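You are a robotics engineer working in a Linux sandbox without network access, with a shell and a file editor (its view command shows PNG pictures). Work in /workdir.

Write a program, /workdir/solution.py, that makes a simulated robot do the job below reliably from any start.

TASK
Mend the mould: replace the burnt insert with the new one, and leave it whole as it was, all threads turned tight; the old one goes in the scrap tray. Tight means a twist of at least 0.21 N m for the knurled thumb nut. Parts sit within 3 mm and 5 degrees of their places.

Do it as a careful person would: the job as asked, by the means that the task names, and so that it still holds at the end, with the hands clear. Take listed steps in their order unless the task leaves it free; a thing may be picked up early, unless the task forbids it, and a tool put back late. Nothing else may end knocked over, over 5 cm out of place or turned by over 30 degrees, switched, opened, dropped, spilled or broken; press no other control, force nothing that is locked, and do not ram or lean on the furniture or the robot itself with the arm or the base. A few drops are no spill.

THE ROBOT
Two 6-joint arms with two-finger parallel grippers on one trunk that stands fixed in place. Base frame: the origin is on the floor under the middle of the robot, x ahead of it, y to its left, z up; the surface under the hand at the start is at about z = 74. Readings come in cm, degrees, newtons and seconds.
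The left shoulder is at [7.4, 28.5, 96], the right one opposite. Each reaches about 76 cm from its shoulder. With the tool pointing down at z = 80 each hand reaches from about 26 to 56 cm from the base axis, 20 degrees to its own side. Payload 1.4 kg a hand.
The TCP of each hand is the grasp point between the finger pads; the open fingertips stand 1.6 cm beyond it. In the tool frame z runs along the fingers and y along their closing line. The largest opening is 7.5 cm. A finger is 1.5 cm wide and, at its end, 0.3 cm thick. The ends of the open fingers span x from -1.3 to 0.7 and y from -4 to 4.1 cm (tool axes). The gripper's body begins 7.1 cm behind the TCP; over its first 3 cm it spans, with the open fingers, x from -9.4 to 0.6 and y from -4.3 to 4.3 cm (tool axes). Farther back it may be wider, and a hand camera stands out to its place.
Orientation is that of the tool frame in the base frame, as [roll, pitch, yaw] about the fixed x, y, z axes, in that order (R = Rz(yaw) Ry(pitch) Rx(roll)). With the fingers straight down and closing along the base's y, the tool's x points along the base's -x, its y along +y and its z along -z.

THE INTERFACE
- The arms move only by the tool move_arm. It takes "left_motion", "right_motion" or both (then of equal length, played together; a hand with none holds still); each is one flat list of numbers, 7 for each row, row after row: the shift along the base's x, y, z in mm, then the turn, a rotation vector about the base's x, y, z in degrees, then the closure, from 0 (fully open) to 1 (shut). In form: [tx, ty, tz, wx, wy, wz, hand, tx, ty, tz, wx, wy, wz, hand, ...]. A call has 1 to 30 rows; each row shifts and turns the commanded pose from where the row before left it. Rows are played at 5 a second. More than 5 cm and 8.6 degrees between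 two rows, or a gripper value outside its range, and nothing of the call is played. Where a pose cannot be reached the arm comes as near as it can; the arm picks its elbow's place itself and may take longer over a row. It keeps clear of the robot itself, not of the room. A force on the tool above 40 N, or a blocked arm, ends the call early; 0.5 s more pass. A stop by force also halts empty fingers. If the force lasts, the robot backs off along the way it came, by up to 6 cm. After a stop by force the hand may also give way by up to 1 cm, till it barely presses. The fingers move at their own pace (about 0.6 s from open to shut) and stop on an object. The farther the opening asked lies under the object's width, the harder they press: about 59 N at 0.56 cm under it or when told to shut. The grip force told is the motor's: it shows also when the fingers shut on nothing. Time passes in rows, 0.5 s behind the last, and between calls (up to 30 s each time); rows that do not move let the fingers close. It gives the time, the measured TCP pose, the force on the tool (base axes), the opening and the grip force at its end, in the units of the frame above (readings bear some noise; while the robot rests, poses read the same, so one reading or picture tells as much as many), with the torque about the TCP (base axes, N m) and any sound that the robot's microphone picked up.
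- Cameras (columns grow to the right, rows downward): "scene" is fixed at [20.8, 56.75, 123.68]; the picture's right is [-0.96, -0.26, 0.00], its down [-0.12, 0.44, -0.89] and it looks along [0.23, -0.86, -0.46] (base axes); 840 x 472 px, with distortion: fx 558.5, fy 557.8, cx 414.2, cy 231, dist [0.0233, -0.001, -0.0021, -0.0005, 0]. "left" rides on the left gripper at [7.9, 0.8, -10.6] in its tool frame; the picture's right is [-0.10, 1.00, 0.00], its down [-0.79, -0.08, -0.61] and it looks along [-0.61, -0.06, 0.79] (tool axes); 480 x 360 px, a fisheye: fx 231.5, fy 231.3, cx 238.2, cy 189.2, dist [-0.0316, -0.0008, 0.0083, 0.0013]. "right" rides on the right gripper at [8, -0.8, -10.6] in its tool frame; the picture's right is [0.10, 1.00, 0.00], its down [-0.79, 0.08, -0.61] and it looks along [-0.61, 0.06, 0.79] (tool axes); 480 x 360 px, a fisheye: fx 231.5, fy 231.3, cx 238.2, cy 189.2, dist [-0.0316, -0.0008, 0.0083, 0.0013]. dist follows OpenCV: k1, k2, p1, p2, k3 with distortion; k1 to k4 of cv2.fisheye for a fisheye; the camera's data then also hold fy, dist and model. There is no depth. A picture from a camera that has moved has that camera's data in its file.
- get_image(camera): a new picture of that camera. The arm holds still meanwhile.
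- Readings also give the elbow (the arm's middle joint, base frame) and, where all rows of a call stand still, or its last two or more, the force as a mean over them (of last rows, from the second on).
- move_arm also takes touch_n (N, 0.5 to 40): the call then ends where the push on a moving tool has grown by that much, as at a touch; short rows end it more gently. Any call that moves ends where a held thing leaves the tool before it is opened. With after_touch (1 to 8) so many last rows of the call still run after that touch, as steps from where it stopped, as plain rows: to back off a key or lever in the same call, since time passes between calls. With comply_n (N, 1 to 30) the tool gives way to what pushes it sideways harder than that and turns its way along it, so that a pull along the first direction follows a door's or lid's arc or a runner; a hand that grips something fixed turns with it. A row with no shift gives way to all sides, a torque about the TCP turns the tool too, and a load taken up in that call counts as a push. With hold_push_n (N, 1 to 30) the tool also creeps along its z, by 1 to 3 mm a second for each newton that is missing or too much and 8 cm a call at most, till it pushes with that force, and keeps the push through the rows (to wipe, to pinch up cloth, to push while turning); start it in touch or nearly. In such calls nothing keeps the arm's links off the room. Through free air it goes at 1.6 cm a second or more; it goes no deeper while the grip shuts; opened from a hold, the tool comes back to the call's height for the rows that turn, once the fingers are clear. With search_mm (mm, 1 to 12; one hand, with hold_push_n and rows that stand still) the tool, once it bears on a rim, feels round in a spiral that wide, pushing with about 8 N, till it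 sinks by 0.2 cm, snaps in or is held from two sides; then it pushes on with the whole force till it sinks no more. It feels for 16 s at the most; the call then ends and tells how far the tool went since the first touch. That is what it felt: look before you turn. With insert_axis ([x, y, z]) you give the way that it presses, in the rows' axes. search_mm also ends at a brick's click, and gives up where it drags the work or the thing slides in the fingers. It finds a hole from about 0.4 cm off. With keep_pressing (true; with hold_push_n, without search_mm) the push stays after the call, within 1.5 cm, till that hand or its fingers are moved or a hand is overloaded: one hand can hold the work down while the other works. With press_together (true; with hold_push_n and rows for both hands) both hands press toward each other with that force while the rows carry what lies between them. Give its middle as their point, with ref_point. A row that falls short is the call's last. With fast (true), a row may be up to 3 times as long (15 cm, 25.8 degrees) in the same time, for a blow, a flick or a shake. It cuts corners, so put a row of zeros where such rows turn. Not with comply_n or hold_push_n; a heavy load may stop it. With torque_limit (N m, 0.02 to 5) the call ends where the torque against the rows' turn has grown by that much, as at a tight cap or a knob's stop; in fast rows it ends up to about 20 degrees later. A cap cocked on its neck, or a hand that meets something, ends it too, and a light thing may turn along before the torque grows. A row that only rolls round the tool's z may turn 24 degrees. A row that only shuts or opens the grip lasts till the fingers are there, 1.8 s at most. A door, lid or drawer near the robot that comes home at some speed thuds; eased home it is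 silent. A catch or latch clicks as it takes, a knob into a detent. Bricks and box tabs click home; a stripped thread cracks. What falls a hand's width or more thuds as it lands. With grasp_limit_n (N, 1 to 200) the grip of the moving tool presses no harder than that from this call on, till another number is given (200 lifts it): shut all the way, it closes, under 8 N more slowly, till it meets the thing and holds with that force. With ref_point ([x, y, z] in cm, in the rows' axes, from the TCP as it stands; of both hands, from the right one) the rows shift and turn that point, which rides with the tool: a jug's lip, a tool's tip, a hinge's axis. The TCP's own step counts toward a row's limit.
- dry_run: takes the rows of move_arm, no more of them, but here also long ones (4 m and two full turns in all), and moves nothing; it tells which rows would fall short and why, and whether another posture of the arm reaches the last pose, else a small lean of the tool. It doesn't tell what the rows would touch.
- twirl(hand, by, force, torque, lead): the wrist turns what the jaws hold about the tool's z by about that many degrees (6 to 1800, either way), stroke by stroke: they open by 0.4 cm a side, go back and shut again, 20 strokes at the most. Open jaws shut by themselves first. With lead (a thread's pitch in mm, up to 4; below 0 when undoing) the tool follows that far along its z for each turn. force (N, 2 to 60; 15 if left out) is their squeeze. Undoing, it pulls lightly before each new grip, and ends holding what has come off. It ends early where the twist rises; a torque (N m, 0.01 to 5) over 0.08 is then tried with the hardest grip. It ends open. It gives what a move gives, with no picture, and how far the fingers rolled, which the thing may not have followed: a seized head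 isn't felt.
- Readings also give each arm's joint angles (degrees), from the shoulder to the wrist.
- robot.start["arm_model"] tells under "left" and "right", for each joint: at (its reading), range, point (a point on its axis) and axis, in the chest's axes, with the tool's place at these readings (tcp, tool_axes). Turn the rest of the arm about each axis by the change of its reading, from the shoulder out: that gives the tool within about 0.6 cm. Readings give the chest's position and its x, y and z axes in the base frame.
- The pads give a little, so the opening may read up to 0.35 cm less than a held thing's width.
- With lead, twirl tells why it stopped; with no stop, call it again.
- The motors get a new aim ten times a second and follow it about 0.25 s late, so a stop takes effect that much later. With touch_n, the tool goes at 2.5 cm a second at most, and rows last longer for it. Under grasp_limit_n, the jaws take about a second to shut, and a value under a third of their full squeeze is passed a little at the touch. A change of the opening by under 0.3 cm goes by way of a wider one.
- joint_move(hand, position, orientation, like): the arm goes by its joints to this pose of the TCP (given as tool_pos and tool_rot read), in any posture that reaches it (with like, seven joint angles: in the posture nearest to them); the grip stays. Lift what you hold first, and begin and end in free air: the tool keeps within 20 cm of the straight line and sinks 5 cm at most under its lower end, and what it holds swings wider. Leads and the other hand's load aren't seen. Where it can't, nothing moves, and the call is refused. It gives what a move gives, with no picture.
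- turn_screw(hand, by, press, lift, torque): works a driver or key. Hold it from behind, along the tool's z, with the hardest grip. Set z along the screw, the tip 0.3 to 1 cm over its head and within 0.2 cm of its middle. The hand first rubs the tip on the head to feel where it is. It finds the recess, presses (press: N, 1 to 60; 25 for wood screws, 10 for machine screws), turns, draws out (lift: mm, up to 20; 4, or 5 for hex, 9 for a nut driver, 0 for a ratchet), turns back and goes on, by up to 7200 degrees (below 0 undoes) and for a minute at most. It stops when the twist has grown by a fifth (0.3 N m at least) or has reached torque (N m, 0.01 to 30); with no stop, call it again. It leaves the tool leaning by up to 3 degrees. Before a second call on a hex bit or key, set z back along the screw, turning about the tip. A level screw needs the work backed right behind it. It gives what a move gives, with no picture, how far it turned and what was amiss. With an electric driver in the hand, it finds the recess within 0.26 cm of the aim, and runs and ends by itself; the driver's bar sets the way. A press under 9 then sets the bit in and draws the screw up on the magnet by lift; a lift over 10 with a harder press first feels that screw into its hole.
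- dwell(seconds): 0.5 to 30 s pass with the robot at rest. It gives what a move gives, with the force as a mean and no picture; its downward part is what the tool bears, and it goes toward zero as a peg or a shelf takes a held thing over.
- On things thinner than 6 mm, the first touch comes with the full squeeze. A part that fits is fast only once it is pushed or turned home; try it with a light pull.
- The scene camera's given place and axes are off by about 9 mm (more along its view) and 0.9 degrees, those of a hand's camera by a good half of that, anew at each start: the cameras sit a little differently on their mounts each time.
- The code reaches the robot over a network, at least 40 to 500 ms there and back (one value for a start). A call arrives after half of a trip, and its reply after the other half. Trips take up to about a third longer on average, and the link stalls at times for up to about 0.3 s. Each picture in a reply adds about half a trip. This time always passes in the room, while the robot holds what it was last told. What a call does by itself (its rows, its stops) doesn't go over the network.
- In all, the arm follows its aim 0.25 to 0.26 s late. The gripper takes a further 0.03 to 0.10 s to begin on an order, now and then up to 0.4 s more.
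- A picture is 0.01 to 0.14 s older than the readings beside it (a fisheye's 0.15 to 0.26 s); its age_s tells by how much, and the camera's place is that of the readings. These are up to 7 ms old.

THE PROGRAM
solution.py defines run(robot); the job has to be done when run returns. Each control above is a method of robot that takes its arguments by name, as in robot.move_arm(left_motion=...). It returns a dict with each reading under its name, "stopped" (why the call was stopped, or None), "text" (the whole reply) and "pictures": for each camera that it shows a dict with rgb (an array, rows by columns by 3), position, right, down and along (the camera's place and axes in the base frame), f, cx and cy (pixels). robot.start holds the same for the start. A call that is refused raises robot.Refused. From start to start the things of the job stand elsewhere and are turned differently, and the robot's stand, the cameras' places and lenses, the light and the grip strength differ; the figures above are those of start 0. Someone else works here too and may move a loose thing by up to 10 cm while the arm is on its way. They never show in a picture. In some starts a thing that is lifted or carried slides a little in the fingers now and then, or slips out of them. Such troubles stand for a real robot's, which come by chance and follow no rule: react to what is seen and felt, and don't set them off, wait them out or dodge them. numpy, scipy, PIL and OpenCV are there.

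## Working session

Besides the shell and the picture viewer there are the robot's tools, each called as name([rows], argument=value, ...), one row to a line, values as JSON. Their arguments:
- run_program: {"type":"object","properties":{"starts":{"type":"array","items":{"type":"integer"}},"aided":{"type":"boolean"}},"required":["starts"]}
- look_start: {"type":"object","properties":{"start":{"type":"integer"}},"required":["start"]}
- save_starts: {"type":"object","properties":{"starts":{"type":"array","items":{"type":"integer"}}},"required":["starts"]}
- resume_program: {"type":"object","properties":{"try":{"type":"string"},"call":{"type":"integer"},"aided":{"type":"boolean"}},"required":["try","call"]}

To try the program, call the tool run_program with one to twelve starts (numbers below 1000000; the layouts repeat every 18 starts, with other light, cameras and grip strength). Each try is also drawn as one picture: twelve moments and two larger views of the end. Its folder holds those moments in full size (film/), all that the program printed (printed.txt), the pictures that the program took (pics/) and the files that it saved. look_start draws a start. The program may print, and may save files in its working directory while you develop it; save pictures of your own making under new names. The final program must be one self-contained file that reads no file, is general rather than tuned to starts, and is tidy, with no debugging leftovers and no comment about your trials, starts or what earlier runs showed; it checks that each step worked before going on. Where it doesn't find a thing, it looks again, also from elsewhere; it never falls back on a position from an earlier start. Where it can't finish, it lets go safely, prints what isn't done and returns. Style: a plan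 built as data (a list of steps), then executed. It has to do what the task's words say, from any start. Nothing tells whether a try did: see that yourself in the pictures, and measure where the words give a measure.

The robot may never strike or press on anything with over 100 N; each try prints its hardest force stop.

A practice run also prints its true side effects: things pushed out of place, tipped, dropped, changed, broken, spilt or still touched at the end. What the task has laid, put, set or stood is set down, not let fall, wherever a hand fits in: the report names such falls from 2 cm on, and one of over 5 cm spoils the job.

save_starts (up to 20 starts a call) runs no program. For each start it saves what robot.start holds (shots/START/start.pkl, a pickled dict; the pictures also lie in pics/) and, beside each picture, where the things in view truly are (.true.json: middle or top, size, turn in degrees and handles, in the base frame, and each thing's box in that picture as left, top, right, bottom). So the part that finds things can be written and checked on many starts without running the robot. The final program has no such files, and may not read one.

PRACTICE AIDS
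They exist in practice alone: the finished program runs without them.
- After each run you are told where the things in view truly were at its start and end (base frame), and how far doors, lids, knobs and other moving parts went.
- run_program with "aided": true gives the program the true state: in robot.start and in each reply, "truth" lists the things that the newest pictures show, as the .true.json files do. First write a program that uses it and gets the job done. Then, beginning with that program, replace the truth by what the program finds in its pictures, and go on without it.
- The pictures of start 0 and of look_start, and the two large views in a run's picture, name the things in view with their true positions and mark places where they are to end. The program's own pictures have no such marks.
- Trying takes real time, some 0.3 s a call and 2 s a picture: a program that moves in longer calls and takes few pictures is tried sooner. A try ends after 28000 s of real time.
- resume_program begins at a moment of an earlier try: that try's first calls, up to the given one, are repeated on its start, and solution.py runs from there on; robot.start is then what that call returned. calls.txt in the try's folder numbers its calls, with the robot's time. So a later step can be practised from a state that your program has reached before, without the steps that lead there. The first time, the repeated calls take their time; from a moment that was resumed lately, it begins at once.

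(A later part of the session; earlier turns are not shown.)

```bash
cd /workdir/dev; cat src/50_scene.py
```

```text
# ---------------------------------------------------------------- what is known of the bench

# How freely a fit may shift and turn a thing that is supposed to lie in some way.
ON_TABLE, NEAR_TABLE = (1, 1, 0.08, 0.3, 0.3, 8), (1, 1, 0.3, 0.8, 0.8, 8)
IN_PLACE, LYING = (0.06, 0.06, 0.5, 1.5, 1.5, 1.5), (1, 1, 0.15, 2, 2, 10)
ASKEW, WEDGED = (1, 1, 1, 10, 10, 10), (1, 1, 0.4, 10, 10, 10)
HANDICAPS = {LYING: 0.03, ASKEW: 0.03, WEDGED: 0.07}  # a freer fit finds more by chance
DULL = ("steel", "soot")
FAIR, PLAIN = 0.7, 0.85  # the grades of a find that counts, and of one that leaves no doubt


class Thing:
    """A part. pose is where it is believed to be, and grade, from 0 to 1, how well that is vouched
    for. home is its place in the mould's axes, and fitted tells that it sits in or on that.
    upset tells that it may lie any way up."""

    def __init__(self, name, shape, colour, home=None):
        self.name, self.shape, self.colour, self.home = name, shape, colour, home
        self.pose, self.grade, self.fitted, self.upset = None, 0.0, False, False

    @property
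    def found(self):
        return self.grade > 0

    def note(self, frame, fitted=False, grade=1.0):
        self.pose, self.fitted, self.grade = frame, fitted, grade

    def doubt(self):
        self.note(self.pose, grade=0.0)

    def lose(self):
        self.doubt()
        self.upset = True

    def pieces(self):
        return apply(self.pose, self.shape.pieces)


class Heights:
    """A height map of the bench, for keeping the hand and its load clear of things."""

    CELL, CORNER, SIZE = 0.25, np.array([5.0, -80.0]), (360, 580)
    FLOOR = np.dstack([*(np.indices(SIZE) * CELL + CORNER[:, None, None]), np.full(SIZE, TABLE_Z)])

    def __init__(self, things, unseen, margin, least=0.0):
        """Where no table was seen, something may stand that is the taller the wider it is."""
        depth = cv2.distanceTransform(unseen.astype(np.uint8), cv2.DIST_L2, 3) * self.CELL
        tops = TABLE_Z + np.maximum(np.minimum(3.5 + 1.8 * depth, 27) * unseen, least).astype(np.float32)
        pieces = [piece for thing in things for piece in thing.pieces()]
        drawn = np.zeros(self.SIZE, np.float32)
        for piece in sorted(pieces, key=lambda piece: piece[:, 2].max()):
            cv2.fillConvexPoly(drawn, self.outline(piece), max(piece[:, 2].max(), TABLE_Z + 0.3))
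        disc = cv2.getStructuringElement(cv2.MORPH_ELLIPSE, (2 * round(margin / self.CELL) + 1,) * 2)
        self.tops = cv2.dilate(np.maximum(tops, drawn), disc)

    @classmethod
    def cells(cls, points):
        cells = np.clip(np.round((points[..., :2] - cls.CORNER) / cls.CELL), 0, np.array(cls.SIZE) - 1).astype(int)
        return cells[..., 0], cells[..., 1]

    @classmethod
    def outline(cls, points):
        return cv2.convexHull(np.stack(cls.cells(points)[::-1], -1).astype(np.int32))

    def headroom(self, points):
        return (points[..., 2] - self.tops[self.cells(points)]).min(-1)

    def elbowroom(self, points):
        """The least level distance from points to anything that stands on the table."""
        bare = (self.tops < TABLE_Z + 0.2).astype(np.uint8)
        return cv2.distanceTransform(bare, cv2.DIST_L2, 3)[self.cells(points)].min(-1) * self.CELL


class Scene:
    """The things of the job, the part of the table that was seen to be bare, and the part that
    other things took up at first."""

    def __init__(self):
        self.mould, self.stand = Thing("mould", MOULD, "steel"), Thing("robot's stand", STAND, None)
        self.stand.pose = shift(z=TABLE_Z)
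        self.bar = Thing("clamp bar", BAR, "blue", shift(z=BAR_Z))
        self.nuts = [Thing(f"{name} nut", NUT, "brass", shift(0, end * STUD_Y, NUT_Z))
                     for name, end in (("right", -1), ("left", 1))]
        self.inserts = [Thing("insert", INSERT, "steel", pocket) for pocket in POCKETS]
        self.burnt, self.spare = Thing("burnt insert", BURNT, "soot"), Thing("new insert", INSERT, "steel")
        self.tray = Thing("scrap tray", TRAY, "red")
        self.bare, self.foreign = np.zeros(Heights.SIZE, bool), np.zeros(Heights.SIZE, bool)

    def everything(self):
        return [self.mould, self.bar, *self.nuts, *self.inserts, self.burnt, self.spare, self.tray]

    def things(self, but=()):
        return [thing for thing in self.everything() if thing.found and thing not in but]

    def named(self, name):
        return next(thing for thing in self.everything() if thing.name == name)

    def home(self, thing):
        return self.mould.pose @ thing.home

    def put_home(self, thing, rise=0.0):
        thing.note(self.home(thing) @ shift(z=rise), True)

    def at_home(self, thing):
        points = thing.shape.points
        return thing.fitted and (apply(thing.pose, points) - apply(self.home(thing), points))[:, 2].max() < 0.45

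    def ground(self, thing):
        """The height of the table, or of the tray's floor, under a thing."""
        if thing is not self.tray and self.tray.found:
            return TABLE_Z + 0.4 * (np.abs(apply(inverse(self.tray.pose), thing.pose[:3, 3])[:2]).max() < 6)
        return TABLE_Z

    def stands(self, thing):
        """Whether a thing stands upright on the table or in the tray."""
        return lean(thing.pose) < 4 and thing.pose[2, 3] < self.ground(thing) + 0.7

    def near_mould(self, place, reach=4.5):
        return (np.abs(apply(inverse(self.mould.pose), place)[:2]) - reach < (7.4, 15.2)).all()

    def heights(self, but, margin, least=0.0):
        things = [thing for thing in self.everything() if thing.pose is not None and thing not in but]
        return Heights([self.stand, *things], ~self.bare, margin, least)

    def set_mould(self, frame):
        self.mould.note(frame)
        for thing in (self.bar, *self.nuts, *self.inserts):
            self.put_home(thing)

    def mould_edges(self, view):
        """The visible edges of the mould and all that is fitted to it, in the mould's axes."""
        parts = [thing for thing in self.things() if thing.fitted or thing is self.mould]
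        return np.vstack([moved(inverse(self.mould.pose) @ part.pose,
                                part.shape.visible(part.pose, view.eye[:3, 3], self.things([part]))) for part in parts])

    def find_mould(self, view):
        """The mould as this view shows it, found by its blue bar, or None."""
        best = Fit(None)
        for at in self.patches(view, view.colours["blue"], BAR_Z + 1.5, 15, 400):
            points = view.on_level(at, TABLE_Z + BAR_Z + 1.5)
            self.set_mould(shift(*points[:, :2].mean(0), TABLE_Z) @ spin(direction(points) - 90))
            edges, (x, y, z, yaw) = self.mould_edges(view), grid(span(2, 0.5), span(9, 0.5), span(2, 1), span(4, 2)).T
            for _, start in best_poses(view, edges[::3], self.mould.pose @ shift(x, y, z) @ spin(yaw), 2.0, 6):
                fit = fit_edges([(view, lambda _: edges)], start, start, [3] * 3 + [5] * 3, (7, 5, 4, 3, 2, 1.5))
                best = max(best, fit, key=lambda fit: fit.merit)
        for thing in self.things():
            thing.note(None, grade=0.0)
        return best if best.share > 0.7 and best.count > 120 else None

    def sight_mould(self, view):
        """The known mould as this view shows it, or None."""
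        edges, frame, best = self.mould_edges(view), self.mould.pose, Fit(None)
        for swing, step in ((1.5, 0.5), (7.5, 0.75)):
            steps = grid([0], [0], span(swing / 6, 1), span(swing, step), span(swing, step), span(swing * 0.7, 2))
            poses = view.eye @ nudged(np.eye(4), steps) @ inverse(view.eye) @ frame
            for _, start in best_poses(view, edges[::2], poses, 1.5, 2 if swing < 2 else 4):
                fit = fit_edges([(view, lambda _: edges)], start, frame, [2] * 3 + [4] * 3)
                best = max(best, fit, key=lambda fit: fit.merit)
            if best.share > 0.72:
                break
        return best if best.share > 0.62 and best.count > 70 else None

    def spot_burnt(self, view):
        """Tell the burnt insert from the sound ones by its dark top. False if that is not clear."""
        tops = [view.pixels(apply(insert.pose, grid(span(1.3, 0.26) - 0.5, span(1.3, 0.26), [4])))
                for insert in self.inserts]
        light = np.array([np.median(view.lookup(view.rgb, at)[view.shows(at)].mean(1))
                          if view.shows(at).mean() > 0.5 else np.nan for at in tops])
        if np.isfinite(light).sum() < 3 or np.nanmin(light) > 0.5 * np.sort(light)[1]:
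            return False
        self.burnt.home = self.spare.home = self.inserts.pop(np.nanargmin(light)).home
        self.put_home(self.burnt)
        return True

    def covered(self, view, but=(), margin=2):
        return view.cover([piece for thing in self.things(but) for piece in thing.pieces()], margin)

    def map_table(self, view, held):
        """Note where this view shows that nothing unknown stands."""
        known = (view.colours["table"] | self.covered(view, [held], 4)) & view.free
        if held:
            known &= ~view.cover(held.pieces(), 3)
        steep = norm(Heights.FLOOR[..., :2] - view.eye[:2, 3]) < 1.5 * (view.eye[2, 3] - TABLE_Z)
        self.bare |= widened(view.lookup(known, view.pixels(Heights.FLOOR)) & steep, -2)

    @staticmethod
    def footprint(thing, frame, margin):
        outline = Heights.outline(apply(frame, thing.shape.points))
        return widened(cv2.fillConvexPoly(np.zeros(Heights.SIZE, np.uint8), outline, 1), margin)

    def shun(self, thing, frame):
        """Note that the table is not bare where the thing would stand at frame."""
        self.bare &= ~self.footprint(thing, frame, 4)

    def vacant(self, view, thing, frame):
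        """Whether the table looks bare where the thing would stand at frame."""
        at = view.pixels(Heights.FLOOR[self.footprint(thing, frame, 2)])
        seen = view.shows(at) & ~view.lookup(self.covered(view, margin=5), at)
        return (seen & ~view.lookup(view.colours["table"], at)).sum() * Heights.CELL ** 2 < 5

    @staticmethod
    def patches(view, mask, height, least, most):
        """The pixels of each patch of a mask that covers least to most cm2 at a height over the bench."""
        count, labels = cv2.connectedComponents((widened(widened(mask, -1), 2) & view.free).astype(np.uint8))
        found = []
        for label in np.flatnonzero(np.bincount(labels.ravel())[1:] > 25) + 1:
            at = np.argwhere(labels == label)[:, ::-1]
            points = view.on_level(at, TABLE_Z + height)
            area = cv2.contourArea(cv2.convexHull(points[:, :2].astype(np.float32)))
            x, y = points[:, :2].mean(0)
            if least < area < most and 17 < x < 75 and abs(y) < 70:
                found.append(at)
        return found

    def colour_share(self, view, thing, frame):
        """The share of the thing's colour in its outline at frame, or None if that is mostly hidden."""
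        points = apply(frame, thing.shape.filling)
        at = view.pixels(points)
        shown = view.shows(at) & ~hidden(points, view.eye[:3, 3], self.things([thing]))
        return view.lookup(view.colours[thing.colour], at[shown]).mean() if shown.mean() > 0.2 else None

    def likeness(self, view, thing, frame, taken):
        """How well a thing at frame fills a patch of its colour, from 0 to 1. taken are the pixels
        that other things account for."""
        outline = view.cover(apply(frame, thing.shape.pieces))
        round_about = widened(outline, 6) & ~widened(outline, 2) & view.free & ~taken
        alike = ~(view.colours["table"] | view.colours["red"]) if thing.colour in DULL else view.colours[thing.colour]
        spill = (alike & round_about).sum() / (round_about.sum() + 30)
        return (self.colour_share(view, thing, frame) or 0) * (1 - spill)

    @staticmethod
    def likely_poses(view, thing, frames, reach, keep):
        """The best supported poses within a level reach (across and along) of any of the frames."""
        slides, ranked = np.c_[grid(*[span(far, far / 5) for far in np.broadcast_to(reach, 2)]), np.zeros(121)], []
        for frame in frames:
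            edges = thing.shape.visible(frame, view.eye[:3, 3])
            poses = shift(*apply(spin(heading(frame)), slides).T) @ frame
            for support, start in best_poses(view, edges[::1 + len(edges) // 70], poses, 1.5, 1):
                at = view.pixels(apply(start, thing.shape.filling))
                inside = view.lookup(view.colours[thing.colour] | ~view.free, at).mean()
                ranked.append((support * inside, start))
        return [start for _, start in sorted(ranked, key=lambda entry: -entry[0])[:keep]]

    def best_fit(self, view, thing, starts, sigma, taken):
        """The best fit of a thing from several starts, with its grade from 0 to 1."""
        others, best = self.things([thing]), (0.0, None)
        for start in starts:
            edges = thing.shape.visible(start, view.eye[:3, 3], others)
            fit = fit_edges([(view, lambda _: edges)], start, start, sigma)
            if fit.share * fit.count / (fit.count + 3) > max(best[0] ** 2, 0.4):
                grade = np.sqrt(fit.share * fit.count / (fit.count + 3) * self.likeness(view, thing, fit.pose, taken))
                best = max(best, (grade, fit.pose), key=lambda entry: entry[0])
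        return best

    def rises(self, view, thing):
        """The likeliest poses of a part in or on its place in the mould."""
        home = self.home(thing)
        edges = thing.shape.visible(home, view.eye[:3, 3], self.things([thing]))
        poses = shift(z=np.arange(-0.2, 2.2, 0.05)) @ home
        return [home] + [frame for _, frame in best_poses(view, edges, poses, 1.2, 3)]

    def wedgings(self, thing):
        """Poses of an insert that lies any way up in or over its pocket."""
        frames = TUMBLES @ shift(*-thing.shape.middle)
        points = apply(frames, thing.shape.edges[:, :3])
        floor = np.where((np.abs(points[..., :2]) < (2.4, 1.7)).all(-1), 0, BLOCK_Z - SEAT_Z)
        return self.home(thing) @ shift(z=(floor - points[..., 2]).max(1)) @ frames

    def guesses(self, view, thing, taken, thorough):
        """Ways a thing may lie, in rounds with the likeliest first. Each guess is some poses to
        start from and their leeway."""
        shape, level = thing.shape, ON_TABLE if view.sure else NEAR_TABLE
        if thorough and thing.pose is not None:
            yaws = spin(np.zeros(1) if shape is NUT else span(8, 4))
            if self.stands(thing):
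                frames = shift(*thing.pose[:2, 3], self.ground(thing)) @ spin(heading(thing.pose)) @ yaws
                yield [(self.likely_poses(view, thing, frames, 1.2, 3), level)]
            elif thing.found and not thing.fitted:
                yield [(self.likely_poses(view, thing, thing.pose @ yaws, 1.2, 3), ASKEW)]
        vacancy = thorough and view.sure and thing.home is not None and not any(
            other.fitted and other.home is thing.home for other in self.things([thing]))
        if vacancy:
            yield [(self.rises(view, thing), IN_PLACE)]
        if vacancy and thing.upset and thing.colour in DULL and norm(gap(view.eye, self.home(thing))[:3]) < 27:
            yield [(self.likely_poses(view, thing, self.wedgings(thing), 1.2, 20), WEDGED)]
        size, reach = shape.extent[0] * shape.extent[1], 0.5 + 0.2 * shape.extent[:2]
        patches = self.patches(view, view.colours[thing.colour] & ~taken, shape.middle[2], 0.4 * size, 6 * size)
        patches = [view.on_level(at, TABLE_Z + shape.middle[2]) for at in patches]
        yield [(self.likely_poses(view, thing, self.placings(view, shape, patch), reach, 6), level)
               for patch in patches]
        if thorough and shape is not TRAY:
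            keep = 100 if thing.upset else 12
            yield [(self.likely_poses(view, thing, self.placings(view, shape, patch, shape.falls), reach, keep),
                    LYING if view.sure and not self.near_mould(patch.mean(0)) else ASKEW) for patch in patches]

    def placings(self, view, shape, patch, falls=None):
        """Poses of a shape whose middle shows amid a patch of points: upright on the table, or else
        fallen in some ways, also on top of the mould."""
        yaws = np.arange(0, 90, 4) if shape is TRAY else np.arange(0, 360, 15)
        if shape is BAR:
            yaws = direction(patch) - 90 + np.array([-3, 0, 3])
        turns, levels = spin(yaws[:1] if shape is NUT else yaws), [0]
        if falls is not None:
            turns = np.vstack([turns, combined(spin(yaws), falls)])
            levels = (0, 2, 4, 6) if self.near_mould(patch.mean(0)) and shape in (NUT, BAR) else [0]
        frames = np.vstack([shape.grounded(turns, TABLE_Z + level) for level in levels])
        middles = apply(frames, shape.middle)
        seen = view.on_level(view.pixels(patch.mean(0, keepdims=True)), middles[:, 2])
        return shift(*(seen - middles).T) @ frames

    def accounted(self, view, thing):
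        """The pixels in which another thing could be mistaken for this one."""
        others = [other for other in self.things([thing, self.tray]) if thing.colour in (other.colour, *DULL)]
        pieces = [piece for other in others for piece in other.pieces()]
        if thing.colour == "brass":
            pieces += list(apply(self.mould.pose, HOSE_NIPPLES))
        return view.cover(pieces, 2)

    def measure_rise(self, view, thing):
        """How far above its home in the mould the view shows a part, or None."""
        grade, frame = self.best_fit(view, thing, self.rises(view, thing), IN_PLACE, self.accounted(view, thing))
        return gap(self.home(thing), frame)[2] if grade > FAIR else None

    def unlikeliness(self, view, thing, frame):
        """How much speaks against a thing being at frame: it is partly out of view, sunk into the
        table, far from its last place and lean, or where something else stood before."""
        points = apply(frame, thing.shape.filling)
        cut_off = max(0.8 - view.shows(view.pixels(points)).mean(), 0)
        sunk = max(TABLE_Z - 0.5 - points[:, 2].min(), 0)
        change = np.eye(4) if thing.pose is None else inverse(thing.pose) @ frame
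        strayed = min(0.003 * norm(change[:3, 3]) + 0.0002 * lean(change), 0.1)
        trespass = max(self.foreign[Heights.cells(points)].mean() - 0.2, 0)
        return 0.4 * cut_off + 0.5 * sunk + strayed + 0.5 * trespass

    def locate(self, view, thing, thorough=True, least=FAIR):
        """Find a thing in a view; unless thorough, only if it stands plainly on the table.
        True if it is seen with more than the least grade."""
        taken, best = self.accounted(view, thing), (least, None, None)
        for guesses in self.guesses(view, thing, taken, thorough):
            for starts, leeway in guesses:
                grade, frame = self.best_fit(view, thing, starts, leeway, taken)
                if grade:
                    grade -= self.unlikeliness(view, thing, frame) + HANDICAPS.get(leeway, 0)
                    best = max(best, (grade, frame, leeway), key=lambda entry: entry[0])
            if best[0] > PLAIN and not thing.upset:
                break
        grade, frame, leeway = best
        if frame is None:
            return False
        if thing.shape is BAR and leeway is not IN_PLACE and not view.shows(view.pixels(apply(frame, BAR_ENDS))).all():
            # Seen only in part, the bar tells little of its place along its length.
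            along = np.inf if thing.pose is None else (inverse(frame) @ thing.pose)[1, 3]
            frame, grade = frame @ shift(y=along if abs(along) < 1.6 else 0), min(grade, PLAIN - 0.07)
        thing.note(frame, leeway is IN_PLACE, grade)
        return True

    def keep_track(self, view, held):
        """Doubt the loose things whose places look empty, and look out for those not plainly seen."""
        for thing in (self.tray, self.spare, self.bar, self.burnt, *self.nuts):
            if thing is held or thing.fitted or thing is self.burnt and thing.home is None:
                continue
            if thing.found and view.sure and norm(thing.pose[:3, 3] - view.eye[:3, 3]) < 35:
                share = self.colour_share(view, thing, thing.pose)
                if share is not None and share < 0.1:
                    thing.doubt()
            if thing.grade < PLAIN and not thing.upset:
                self.locate(view, thing, False, max(thing.grade, FAIR + 0.05))

    @staticmethod
    def measure_hold(view, arm):
        """See how the load lies between the fingers, where it can only slide down and swing about
        the pinch. True if seen."""
        shape, eye, pinch = arm.load.shape, view.eye, arm.tool @ inverse(PINCH)
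        frame = shift(*pinch[:3, 3]) @ spin(heading(pinch))
        lying = inverse(frame) @ arm.tool @ arm.grasp
        view.eye = inverse(frame) @ arm.tool @ arm.mount
        sights = [(view, lambda change: moved(lying, shape.visible(change @ lying, view.eye[:3, 3])))]
        drop, swing = grid(np.arange(-0.3, 1.25, 0.1), span(15, 1.5)).T
        still = np.eye(4)
        starts = best_poses(view, sights[0][1](still), shift(z=-drop) @ turn(1, swing), 1.2, 2)
        free = max((fit_edges(sights, start, still, (0.08, 0.15, 0.5, 1.0, 6, 1.0), (3, 2, 1.5))
                    for start in [still] + [start for _, start in starts]), key=lambda fit: fit.merit)
        firm = fit_edges(sights, still, still, (0.06, 0.15, 0.06, 1.0, 0.3, 1.0), (2, 1.5))
        view.eye = eye
        if max(free.share, firm.share) < 0.55:
            return False
        _, _, rise, _, swing, _ = gap(still, free.pose)
        slid = free.merit > firm.merit + 2 and (rise < 0.1 or arm.slid) and (abs(rise) > 0.2 or abs(swing) > 3.5)
        arm.hold = inverse(arm.tool) @ frame @ (free if slid else firm).pose @ lying
        if slid:
            arm.grasp = arm.hold
        return True
```

```bash
cd /workdir/dev; cat src/10_geometry.py src/40_arm.py
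```

```text
"""Mend the strap mould: change its burnt insert for the spare and close it up again.

The cameras on the hands find the parts by their colours and outlines. The mould, which is fixed,
serves as the reference that corrects the arms' readings. Units are cm, degrees and N m.
"""
import itertools
from collections import namedtuple

import cv2
import numpy as np
from scipy.spatial.transform import Rotation

# ---------------------------------------------------------------- geometry
# A pose is a 4 x 4 matrix, a step is a shift and a rotation vector. Most helpers take stacks.

RAD = np.pi / 180


def rot(vector):
    vector = np.asarray(vector, float)
    return Rotation.from_rotvec(vector.reshape(-1, 3), degrees=True).as_matrix().reshape(vector.shape + (3,))


def rotvec(matrix):
    return Rotation.from_matrix(matrix.reshape(-1, 3, 3)).as_rotvec(degrees=True).reshape(matrix.shape[:-1])


def flipped(matrix):
    return np.swapaxes(matrix, -1, -2)


def pose(place=(0, 0, 0), axes=np.eye(3)):
    place = np.asarray(place, float)
    result = np.zeros(np.broadcast_shapes(place.shape[:-1], axes.shape[:-2]) + (4, 4))
    result[..., :3, :3], result[..., :3, 3], result[..., 3, 3] = axes, place, 1
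    return result


def shift(x=0.0, y=0.0, z=0.0):
    return pose(np.stack(np.broadcast_arrays(x, y, z), -1))


def turn(axis, degrees):
    return pose(axes=rot(np.multiply.outer(degrees, np.eye(3)[axis])))


def spin(degrees):
    return turn(2, degrees)


def inverse(frame):
    axes = flipped(frame[..., :3, :3])
    return pose(-(axes @ frame[..., :3, 3:])[..., 0], axes)


def apply(frame, points):
    moved_points = np.atleast_2d(points) @ flipped(frame[..., :3, :3]) + frame[..., None, :3, 3]
    return moved_points if np.ndim(points) > 1 else moved_points[..., 0, :]


def nudged(frame, step):
    """The frame shifted by step[:3] and turned about its own origin by step[3:], in outer axes."""
    step = np.asarray(step, float)
    return pose(frame[..., :3, 3] + step[..., :3], rot(step[..., 3:]) @ frame[..., :3, :3])


def gap(frame, goal):
    """The step that takes frame to goal."""
    return np.concatenate([goal[..., :3, 3] - frame[..., :3, 3],
                           rotvec(goal[..., :3, :3] @ flipped(frame[..., :3, :3]))], -1)


def heading(frame):
    """The direction of a frame, by its y axis."""
    return np.degrees(np.arctan2(-frame[..., 0, 1], frame[..., 1, 1]))


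def lean(frame):
    return np.degrees(np.arccos(np.clip(frame[..., 2, 2], -1, 1)))


def direction(points):
    """The direction in which points stretch farthest, from 0 to 180 degrees."""
    x, y = np.linalg.eigh(np.cov(points[:, :2].T))[1][:, 1]
    return np.degrees(np.arctan2(y, x)) % 180


def wrap(degrees):
    return (degrees + 180) % 360 - 180


def norm(vector):
    return np.linalg.norm(vector, axis=-1)


def grid(*axes):
    return np.array(list(itertools.product(*axes)), float)


def span(half, step):
    count = int(round(half / step))
    return np.arange(-count, count + 1) * step


def combined(first, second):
    """Every pose of the first stack times every pose of the second."""
    return (np.reshape(first, (-1, 1, 4, 4)) @ np.reshape(second, (1, -1, 4, 4))).reshape(-1, 4, 4)


def hand_down(yaw=0.0, tilt=0.0):
    """Tool pose with the fingers down, the camera behind them as seen along yaw, and the
    wrist leaning towards the camera by tilt."""
    return spin(yaw) @ turn(1, -np.asarray(tilt, float)) @ np.diag([-1.0, 1.0, -1.0, 1.0])
# ---------------------------------------------------------------- the arms


class Trouble(Exception):
    """A step did not work out."""


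class Link:
    """The robot and its latest readings."""

    def __init__(self, robot):
        self.robot, self.reply = robot, robot.start

    def call(self, control, **arguments):
        try:
            reply = getattr(self.robot, control)(**arguments)
        except self.robot.Refused as refusal:
            raise Trouble(f"{control} was refused: {refusal}") from refusal
        if "left_tool_pos" in reply:
            self.reply = reply
        return reply

    def view(self, camera):
        return View(self.call("get_image", camera=camera)["pictures"][camera])


class Chain:
    """An arm's kinematics as its motors tell them, and the stiffness of its joints in N m a radian."""

    STIFFNESS = np.array([80, 80, 90, 12, 12, 12])

    def __init__(self, start, side):
        model = start["arm_model"][side]
        chest = pose(start["chest position"], np.array(start["chest axes"]).T)
        self.used = [i for i, axis in enumerate(model["axis"]) if norm(axis) > 0.5]
        self.zero = np.array(model["at"])[self.used]
        self.low, self.high = (np.array(model["range"])[self.used] + (2.5, -2.5)).T
        self.low[2] = max(self.low[2], 20)  # a straighter elbow swings wide at the least change
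        self.points = apply(chest, np.array(model["point"])[self.used])
        self.axes = np.array([chest[:3, :3] @ model["axis"][i] / norm(model["axis"][i]) for i in self.used])
        self.tool = chest @ pose(model["tcp"], Rotation.from_matrix(np.array(model["tool_axes"]).T).as_matrix())

    def forward(self, joints):
        """The tool's pose, and its change per degree of each joint."""
        turns = rot(self.axes * (joints - self.zero)[..., None])
        links = pose(self.points - (turns @ self.points[..., None])[..., 0], turns)
        frames = np.stack(list(itertools.accumulate(np.moveaxis(links, -3, 0), np.matmul)), -3)
        axes = (frames[..., :3, :3] @ self.axes[..., None])[..., 0]
        points = (frames[..., :3, :3] @ self.points[..., None])[..., 0] + frames[..., :3, 3]
        tool = frames[..., -1, :, :] @ self.tool
        return tool, flipped(np.concatenate([np.cross(axes, tool[..., None, :3, 3] - points) * RAD, axes], -1))

    def yielding(self, joints, point):
        """For an upward newton at a point in tool axes: the degrees that each joint gives way,
        and the cm that this point rises."""
        tools, slopes = self.forward(joints)
        lever = np.cross(tools[:, :3, :3] @ point, (0, 0, RAD))
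        rise = slopes[:, 2] + (lever[..., None] * slopes[:, 3:]).sum(1)
        give = rise / (100 * RAD ** 2 * self.STIFFNESS)
        return give, (give * rise).sum(1, keepdims=True)

    def bearing(self, frame):
        """The direction from the shoulder to a frame's origin."""
        return np.degrees(np.arctan2(frame[..., 1, 3] - self.points[0, 1], frame[..., 0, 3] - self.points[0, 0]))

    def roll(self, frame):
        return wrap(heading(frame) - self.bearing(frame))

    def solve(self, goals, seeds=None):
        """Joint angles for a stack of tool poses, or as near as the joints allow, and which poses
        they reach."""
        if seeds is None:
            seeds = np.tile([0.0, 45, 70, 55, 90, 0], (len(goals), 1))
            seeds[:, [0, 5]] = np.c_[self.bearing(goals), self.roll(goals)] * np.sign(self.axes[[0, 5], 2])
        joints, weight = np.clip(seeds, self.low, self.high), np.array([1, 1, 1, 0.3, 0.3, 0.3])
        unsolved = np.arange(len(goals))
        for _ in range(14):
            tools, slopes = self.forward(joints[unsolved])
            miss = gap(tools, goals[unsolved]) * weight
            off = norm(miss) > 0.01
            unsolved, miss, slopes = unsolved[off], miss[off], slopes[off] * weight[:, None]
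            if not off.any():
                break
            pull, now = (flipped(slopes) @ miss[..., None])[..., 0], joints[unsolved]
            movable = ~((now <= self.low) & (pull < 0) | (now >= self.high) & (pull > 0))
            slopes = slopes * movable[:, None]
            step = np.linalg.solve(flipped(slopes) @ slopes + 1e-4 * np.eye(6), (pull * movable)[..., None])[..., 0]
            step *= np.minimum(1, 25 / (np.abs(step).max(1, keepdims=True) + 1e-9))
            joints[unsolved] = np.clip(now + step, self.low, self.high)
        return joints, ~np.isin(np.arange(len(goals)), unsolved)


class Misreading:
    """How far the tool truly lies from its reading: a Gaussian process over the arm's postures,
    learnt from sightings of the mould."""

    SMOOTH = np.diag([0.15] * 3 + [0.25] * 3) ** 2
    PLAY = np.diag([0.08, 0.14, 0.06, 0.15, 0.15, 0.2]) ** 2

    def __init__(self, chain):
        self.chain, self.seen = chain, []
        self.tilting = np.linalg.inv(chain.forward(np.array([0, 35, 80, 60, 90, 0]))[1])[:, 3:]
        self.postures = self.weights = self.trend = None

    def features(self, joints):
        """The errors that offset joints, a tilted wrist, a bent hand or a misjudged mould would give."""
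        tools, slopes = self.chain.forward(joints)
        in_tool = np.zeros_like(slopes)
        in_tool[:, :3, :3], in_tool[:, 3:, 3:] = 0.1 * tools[:, :3, :3], 0.3 * tools[:, :3, :3]
        fixed = np.broadcast_to(np.diag([0.8] * 3 + [1.5] * 3), slopes.shape)
        swivel = np.c_[np.cross((0, 0, RAD), tools[:, :3, 3] - (45, 0, 0)), np.tile((0, 0, 1), (len(tools), 1))]
        return np.concatenate([slopes * 0.7, slopes @ self.tilting * 2.0, in_tool, fixed, 3 * swivel[..., None]], -1)

    def likeness(self, joints, scale):
        return np.exp(-(norm(joints[:, None] - self.postures) / scale) ** 2)

    def learn(self, joints, error, spread):
        self.seen = [entry for entry in self.seen if norm(entry[0] - joints) > 5][-50:] + [(joints, error, spread)]
        self.postures = np.array([entry[0] for entry in self.seen])
        features = self.features(self.postures).reshape(6 * len(self.seen), -1)
        matrix = features @ features.T + np.kron(self.likeness(self.postures, 40), self.SMOOTH)
        for i, entry in enumerate(self.seen):
            matrix[6 * i:6 * i + 6, 6 * i:6 * i + 6] += entry[2] + self.PLAY
        weights = np.linalg.solve(matrix, np.concatenate([entry[1] for entry in self.seen]))
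        self.weights, self.trend = weights.reshape(-1, 6), features.T @ weights

    def at(self, joints):
        if not self.seen:
            return np.zeros_like(joints)
        play = self.likeness(joints, 25)[:, -1:] * (self.PLAY @ self.weights[-1])
        return self.features(joints) @ self.trend + self.likeness(joints, 40) @ self.weights @ self.SMOOTH + play


class Arm:
    """One arm, moved in true poses.

    aim is its commanded pose, which is only roughly known while adrift, and lead is how far that
    must lie beyond what the model of its soft joints says. load is the thing in its hand;
    first_grasp is its pose in tool axes as it was gripped, grasp as it has slid since, and hold as
    it was last seen.
    """

    def __init__(self, link, side):
        self.link, self.side = link, side
        self.outward = 1 if side == "left" else -1
        self.resting = shift(27, 36 * self.outward, TABLE_Z + 24) @ hand_down()
        self.chain = Chain(link.robot.start, side)
        self.misreading = Misreading(self.chain)
        view = View(link.robot.start["pictures"][side])
        self.mount = inverse(self.reading) @ view.eye
        self.table_tone = view.tone_at(grid(np.arange(20, 34), span(36, 1), [TABLE_Z]))
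        self.aim, self.adrift, self.opening = self.reading, False, min(self.width, FULL_OPENING)
        self.shunned = []
        self.carry(None)

    def carry(self, thing, grip=PINCH):
        """Note what the fingers hold now. They have drawn it to their middle and squared it."""
        if thing:
            miss = gap(np.eye(4), inverse(thing.pose @ grip) @ self.tool)
            grip = grip @ nudged(np.eye(4), miss * (1, 0, 1, 0, 1, 0))
        self.load, self.lead = thing, np.zeros(6)
        self.hold = self.grasp = self.first_grasp = inverse(grip)

    @property
    def slid(self):
        middle = shift(*self.load.shape.middle)
        change = gap(self.first_grasp @ middle, self.grasp @ middle)
        return norm(change[:3]) > 0.2 or norm(change[3:]) > 3.5

    @property
    def outline(self):
        """Points in tool axes that cover the hand and its load."""
        points = hand_points(max(self.opening, self.width))
        return np.vstack([points, apply(self.hold, self.load.shape.points)]) if self.load else points

    def height_over(self, goal):
        return gap(goal, self.tool @ self.hold)[2]

    def read(self, name):
        return np.array(self.link.reply[f"{self.side}_{name}"], float)

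    @property
    def reading(self):
        return pose(self.read("tool_pos"), Rotation.from_euler("xyz", self.read("tool_rot"), degrees=True).as_matrix())

    @property
    def joints(self):
        return self.read("joint angles")[self.chain.used]

    @property
    def width(self):
        return float(self.read("width"))

    @property
    def twist(self):
        """The torque that the hand meets as it turns something clockwise, seen from above."""
        return self.read("wrist_torque")[2]

    @property
    def tool(self):
        return nudged(self.reading, self.misreading.at(self.joints[None])[0])

    def strain(self, goals):
        """How near true poses take the arm to its joints' limits or to being stretched; infinite
        for those that it cannot reach. Poses at which something went wrong count as awkward too."""
        joints = self.chain.solve(goals)[0]
        joints, reached = self.chain.solve(nudged(goals, -self.misreading.at(joints)), joints)
        slack, bend = np.minimum(joints - self.chain.low, self.chain.high - joints).min(1), joints[:, 2]
        strain = np.maximum(7 - slack, 0) + np.maximum(55 - bend, 0) ** 2 / 25
        for shunned in self.shunned:
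            strain += 6 * np.exp(-norm(gap(goals, shunned) / (2, 2, 2, 10, 10, 10)) ** 2)
        return np.where(reached & (slack > 0.5) & (bend > 24) & ~self.crowded(goals), strain, np.inf)

    def crowded(self, goals):
        """Which poses take the hand too near the robot's stand, its shoulder or the other arm at rest."""
        corners = apply(goals, HAND_CORNERS)
        at_stand = (corners[..., ::2] < STAND.points.max(0)[::2] + (1.2, TABLE_Z + 1.2)).all(-1).any(-1)
        at_shoulder = norm(apply(goals, self.mount[:3, 3]) - self.chain.points[1]) < 14.5
        return at_stand | at_shoulder | (norm(goals[:, :2, 3] - self.resting[:2, 3] * (1, -1)) < 21)

    def aims(self, goals, press=0.0):
        """The commands that bring the tool with its load to true poses, or as near as the joints
        allow. With press it also pushes straight down, so that it would sink that far if it could."""
        goals = np.reshape(goals, (-1, 4, 4))
        joints = self.chain.solve(goals)[0]
        for _ in range(2):
            joints = self.chain.solve(nudged(goals, -self.misreading.at(joints)), joints)[0]
        miss = gap(nudged(self.chain.forward(joints)[0], self.misreading.at(joints)), goals)
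        if norm(miss[:, :3]).max() > 8 or norm(miss[:, 3:]).max() > 25:
            raise Trouble(f"the way leads out of the {self.side} arm's reach")
        centre, weight = (self.load.shape.middle, self.load.shape.weight) if self.load else (np.zeros(3), 0)
        give, rise = self.chain.yielding(joints, apply(self.hold, centre))
        return self.feasible(nudged(self.chain.forward(joints + give * (weight - press / rise))[0], self.lead), joints)

    def feasible(self, aims, seeds):
        return self.chain.forward(self.chain.solve(aims, seeds)[0])[0]

    def circling(self, aims, radius, rows, per_turn=4):
        """Aims on a rocking spiral that winds in from radius to nothing. It shakes the joints loose
        from their friction, and works a load into its place."""
        angle, size = np.arange(rows + 1) * 2 * np.pi / per_turn, np.linspace(radius, 0, rows + 1)
        rocking = min(5, 50 / self.load.shape.extent.max()) if self.load else 5
        x, y = size * np.cos(angle), size * np.sin(angle)
        return nudged(aims, np.c_[x, y, 0 * x, rocking * y, -rocking * x, rocking * size * np.cos(0.7 * angle)])

    def view(self):
        """A picture from the hand's camera, placed in the world, with the gripper masked out."""
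        view, tool = self.link.view(self.side), self.tool
        view.eye, view.colours = tool @ self.mount, colour_masks(view.rgb, self.table_tone)
        view.rgb *= np.exp(5 - self.table_tone[2])  # the same exposure in every camera
        view.free &= ~view.cover([apply(tool, piece) for piece in gripper_pieces(self.side, self.width)], 1)
        return view

    def calibrate(self):
        """Find the camera's place on the hand from the outline of the fingers."""
        shots = []
        for width in (3.0, FULL_OPENING):
            self.play([width])
            view = self.link.view(self.side)
            view.eye = inverse(self.reading) @ view.eye
            shots.insert(0, (view, self.width))
        fit = find_camera_mount(self.side, shots)
        if fit.share > 0.7:
            self.mount = fit.pose
        return fit.share > 0.7

    def play(self, aims, pace=3.0, twist=8.0, **options):
        """Command the aims one after the other, in rows of at most pace cm and twist degrees.
        A number among them is a new opening of the jaws. Tells why the arm stopped early, or None."""
        rows, passed = [], [self.aim]
        for aim in aims:
            if np.isscalar(aim):
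                self.opening, aim = float(np.clip(aim, 0, FULL_OPENING)), passed[-1]
            way = gap(passed[-1], aim)
            for left in range(int(np.ceil(max(norm(way[:3]) / pace, norm(way[3:]) / twist, 1))), 0, -1):
                step = np.round(gap(passed[-1], aim) / left, 2)  # the robot keeps no more digits
                passed.append(nudged(passed[-1], step))
                rows.append(np.r_[step[:3] * 10, step[3:], 1 - self.opening / FULL_OPENING])
        for first in range(0, len(rows), 30):
            motion = {f"{self.side}_motion": np.concatenate(rows[first:first + 30]).tolist()}
            reply = self.link.call("move_arm", **motion, **options)
            if reply["stopped"] or "out of reach" in reply["text"]:
                self.link.call("dwell", seconds=1.0)
                self.aim, self.adrift = self.reading, True
                return reply["stopped"] or "could not reach its goal"
            self.aim = passed[min(first + 30, len(rows))]
        return None

    def move(self, aims, pace=3.0, twist=8.0, **options):
        """Play aims where nothing should stop the arm or take its load."""
        stopped = self.play(aims, pace, twist, **options)
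        if self.load and self.width < self.opening + 0.3:
            lost = self.load
            lost.pose = self.tool @ self.hold
            lost.lose()
            self.carry(None)
            raise Trouble(f"the {lost.name} slipped out of the fingers")
        if stopped:
            raise Trouble(f"the {self.side} arm {stopped}")

    def shifted(self, aim, step):
        """The aim, moved in the world by a step as far as the arm can follow."""
        return self.feasible((step @ aim)[None], self.joints[None])[0]

    def regain(self):
        """Find the commanded pose again after a stop, in free air."""
        if self.adrift:
            self.play(self.circling(self.aim, 0.3, 10), 1.5)
            self.lead, self.adrift = np.zeros(6), False
            self.aim = self.aims(self.tool)[0]

    def settle(self, goal, within=0.1):
        """Come to a true pose in free air."""
        for _ in range(3):
            self.move(self.circling(self.aims(goal), 0.3, 10), 1.5)
            miss = gap(self.tool, goal)
            self.lead = np.clip(self.lead + 0.5 * miss, -1, 1)
            if norm(miss[:2]) < within and abs(miss[2]) < 2 * within and norm(miss[3:]) < 5 * within:
                break
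```

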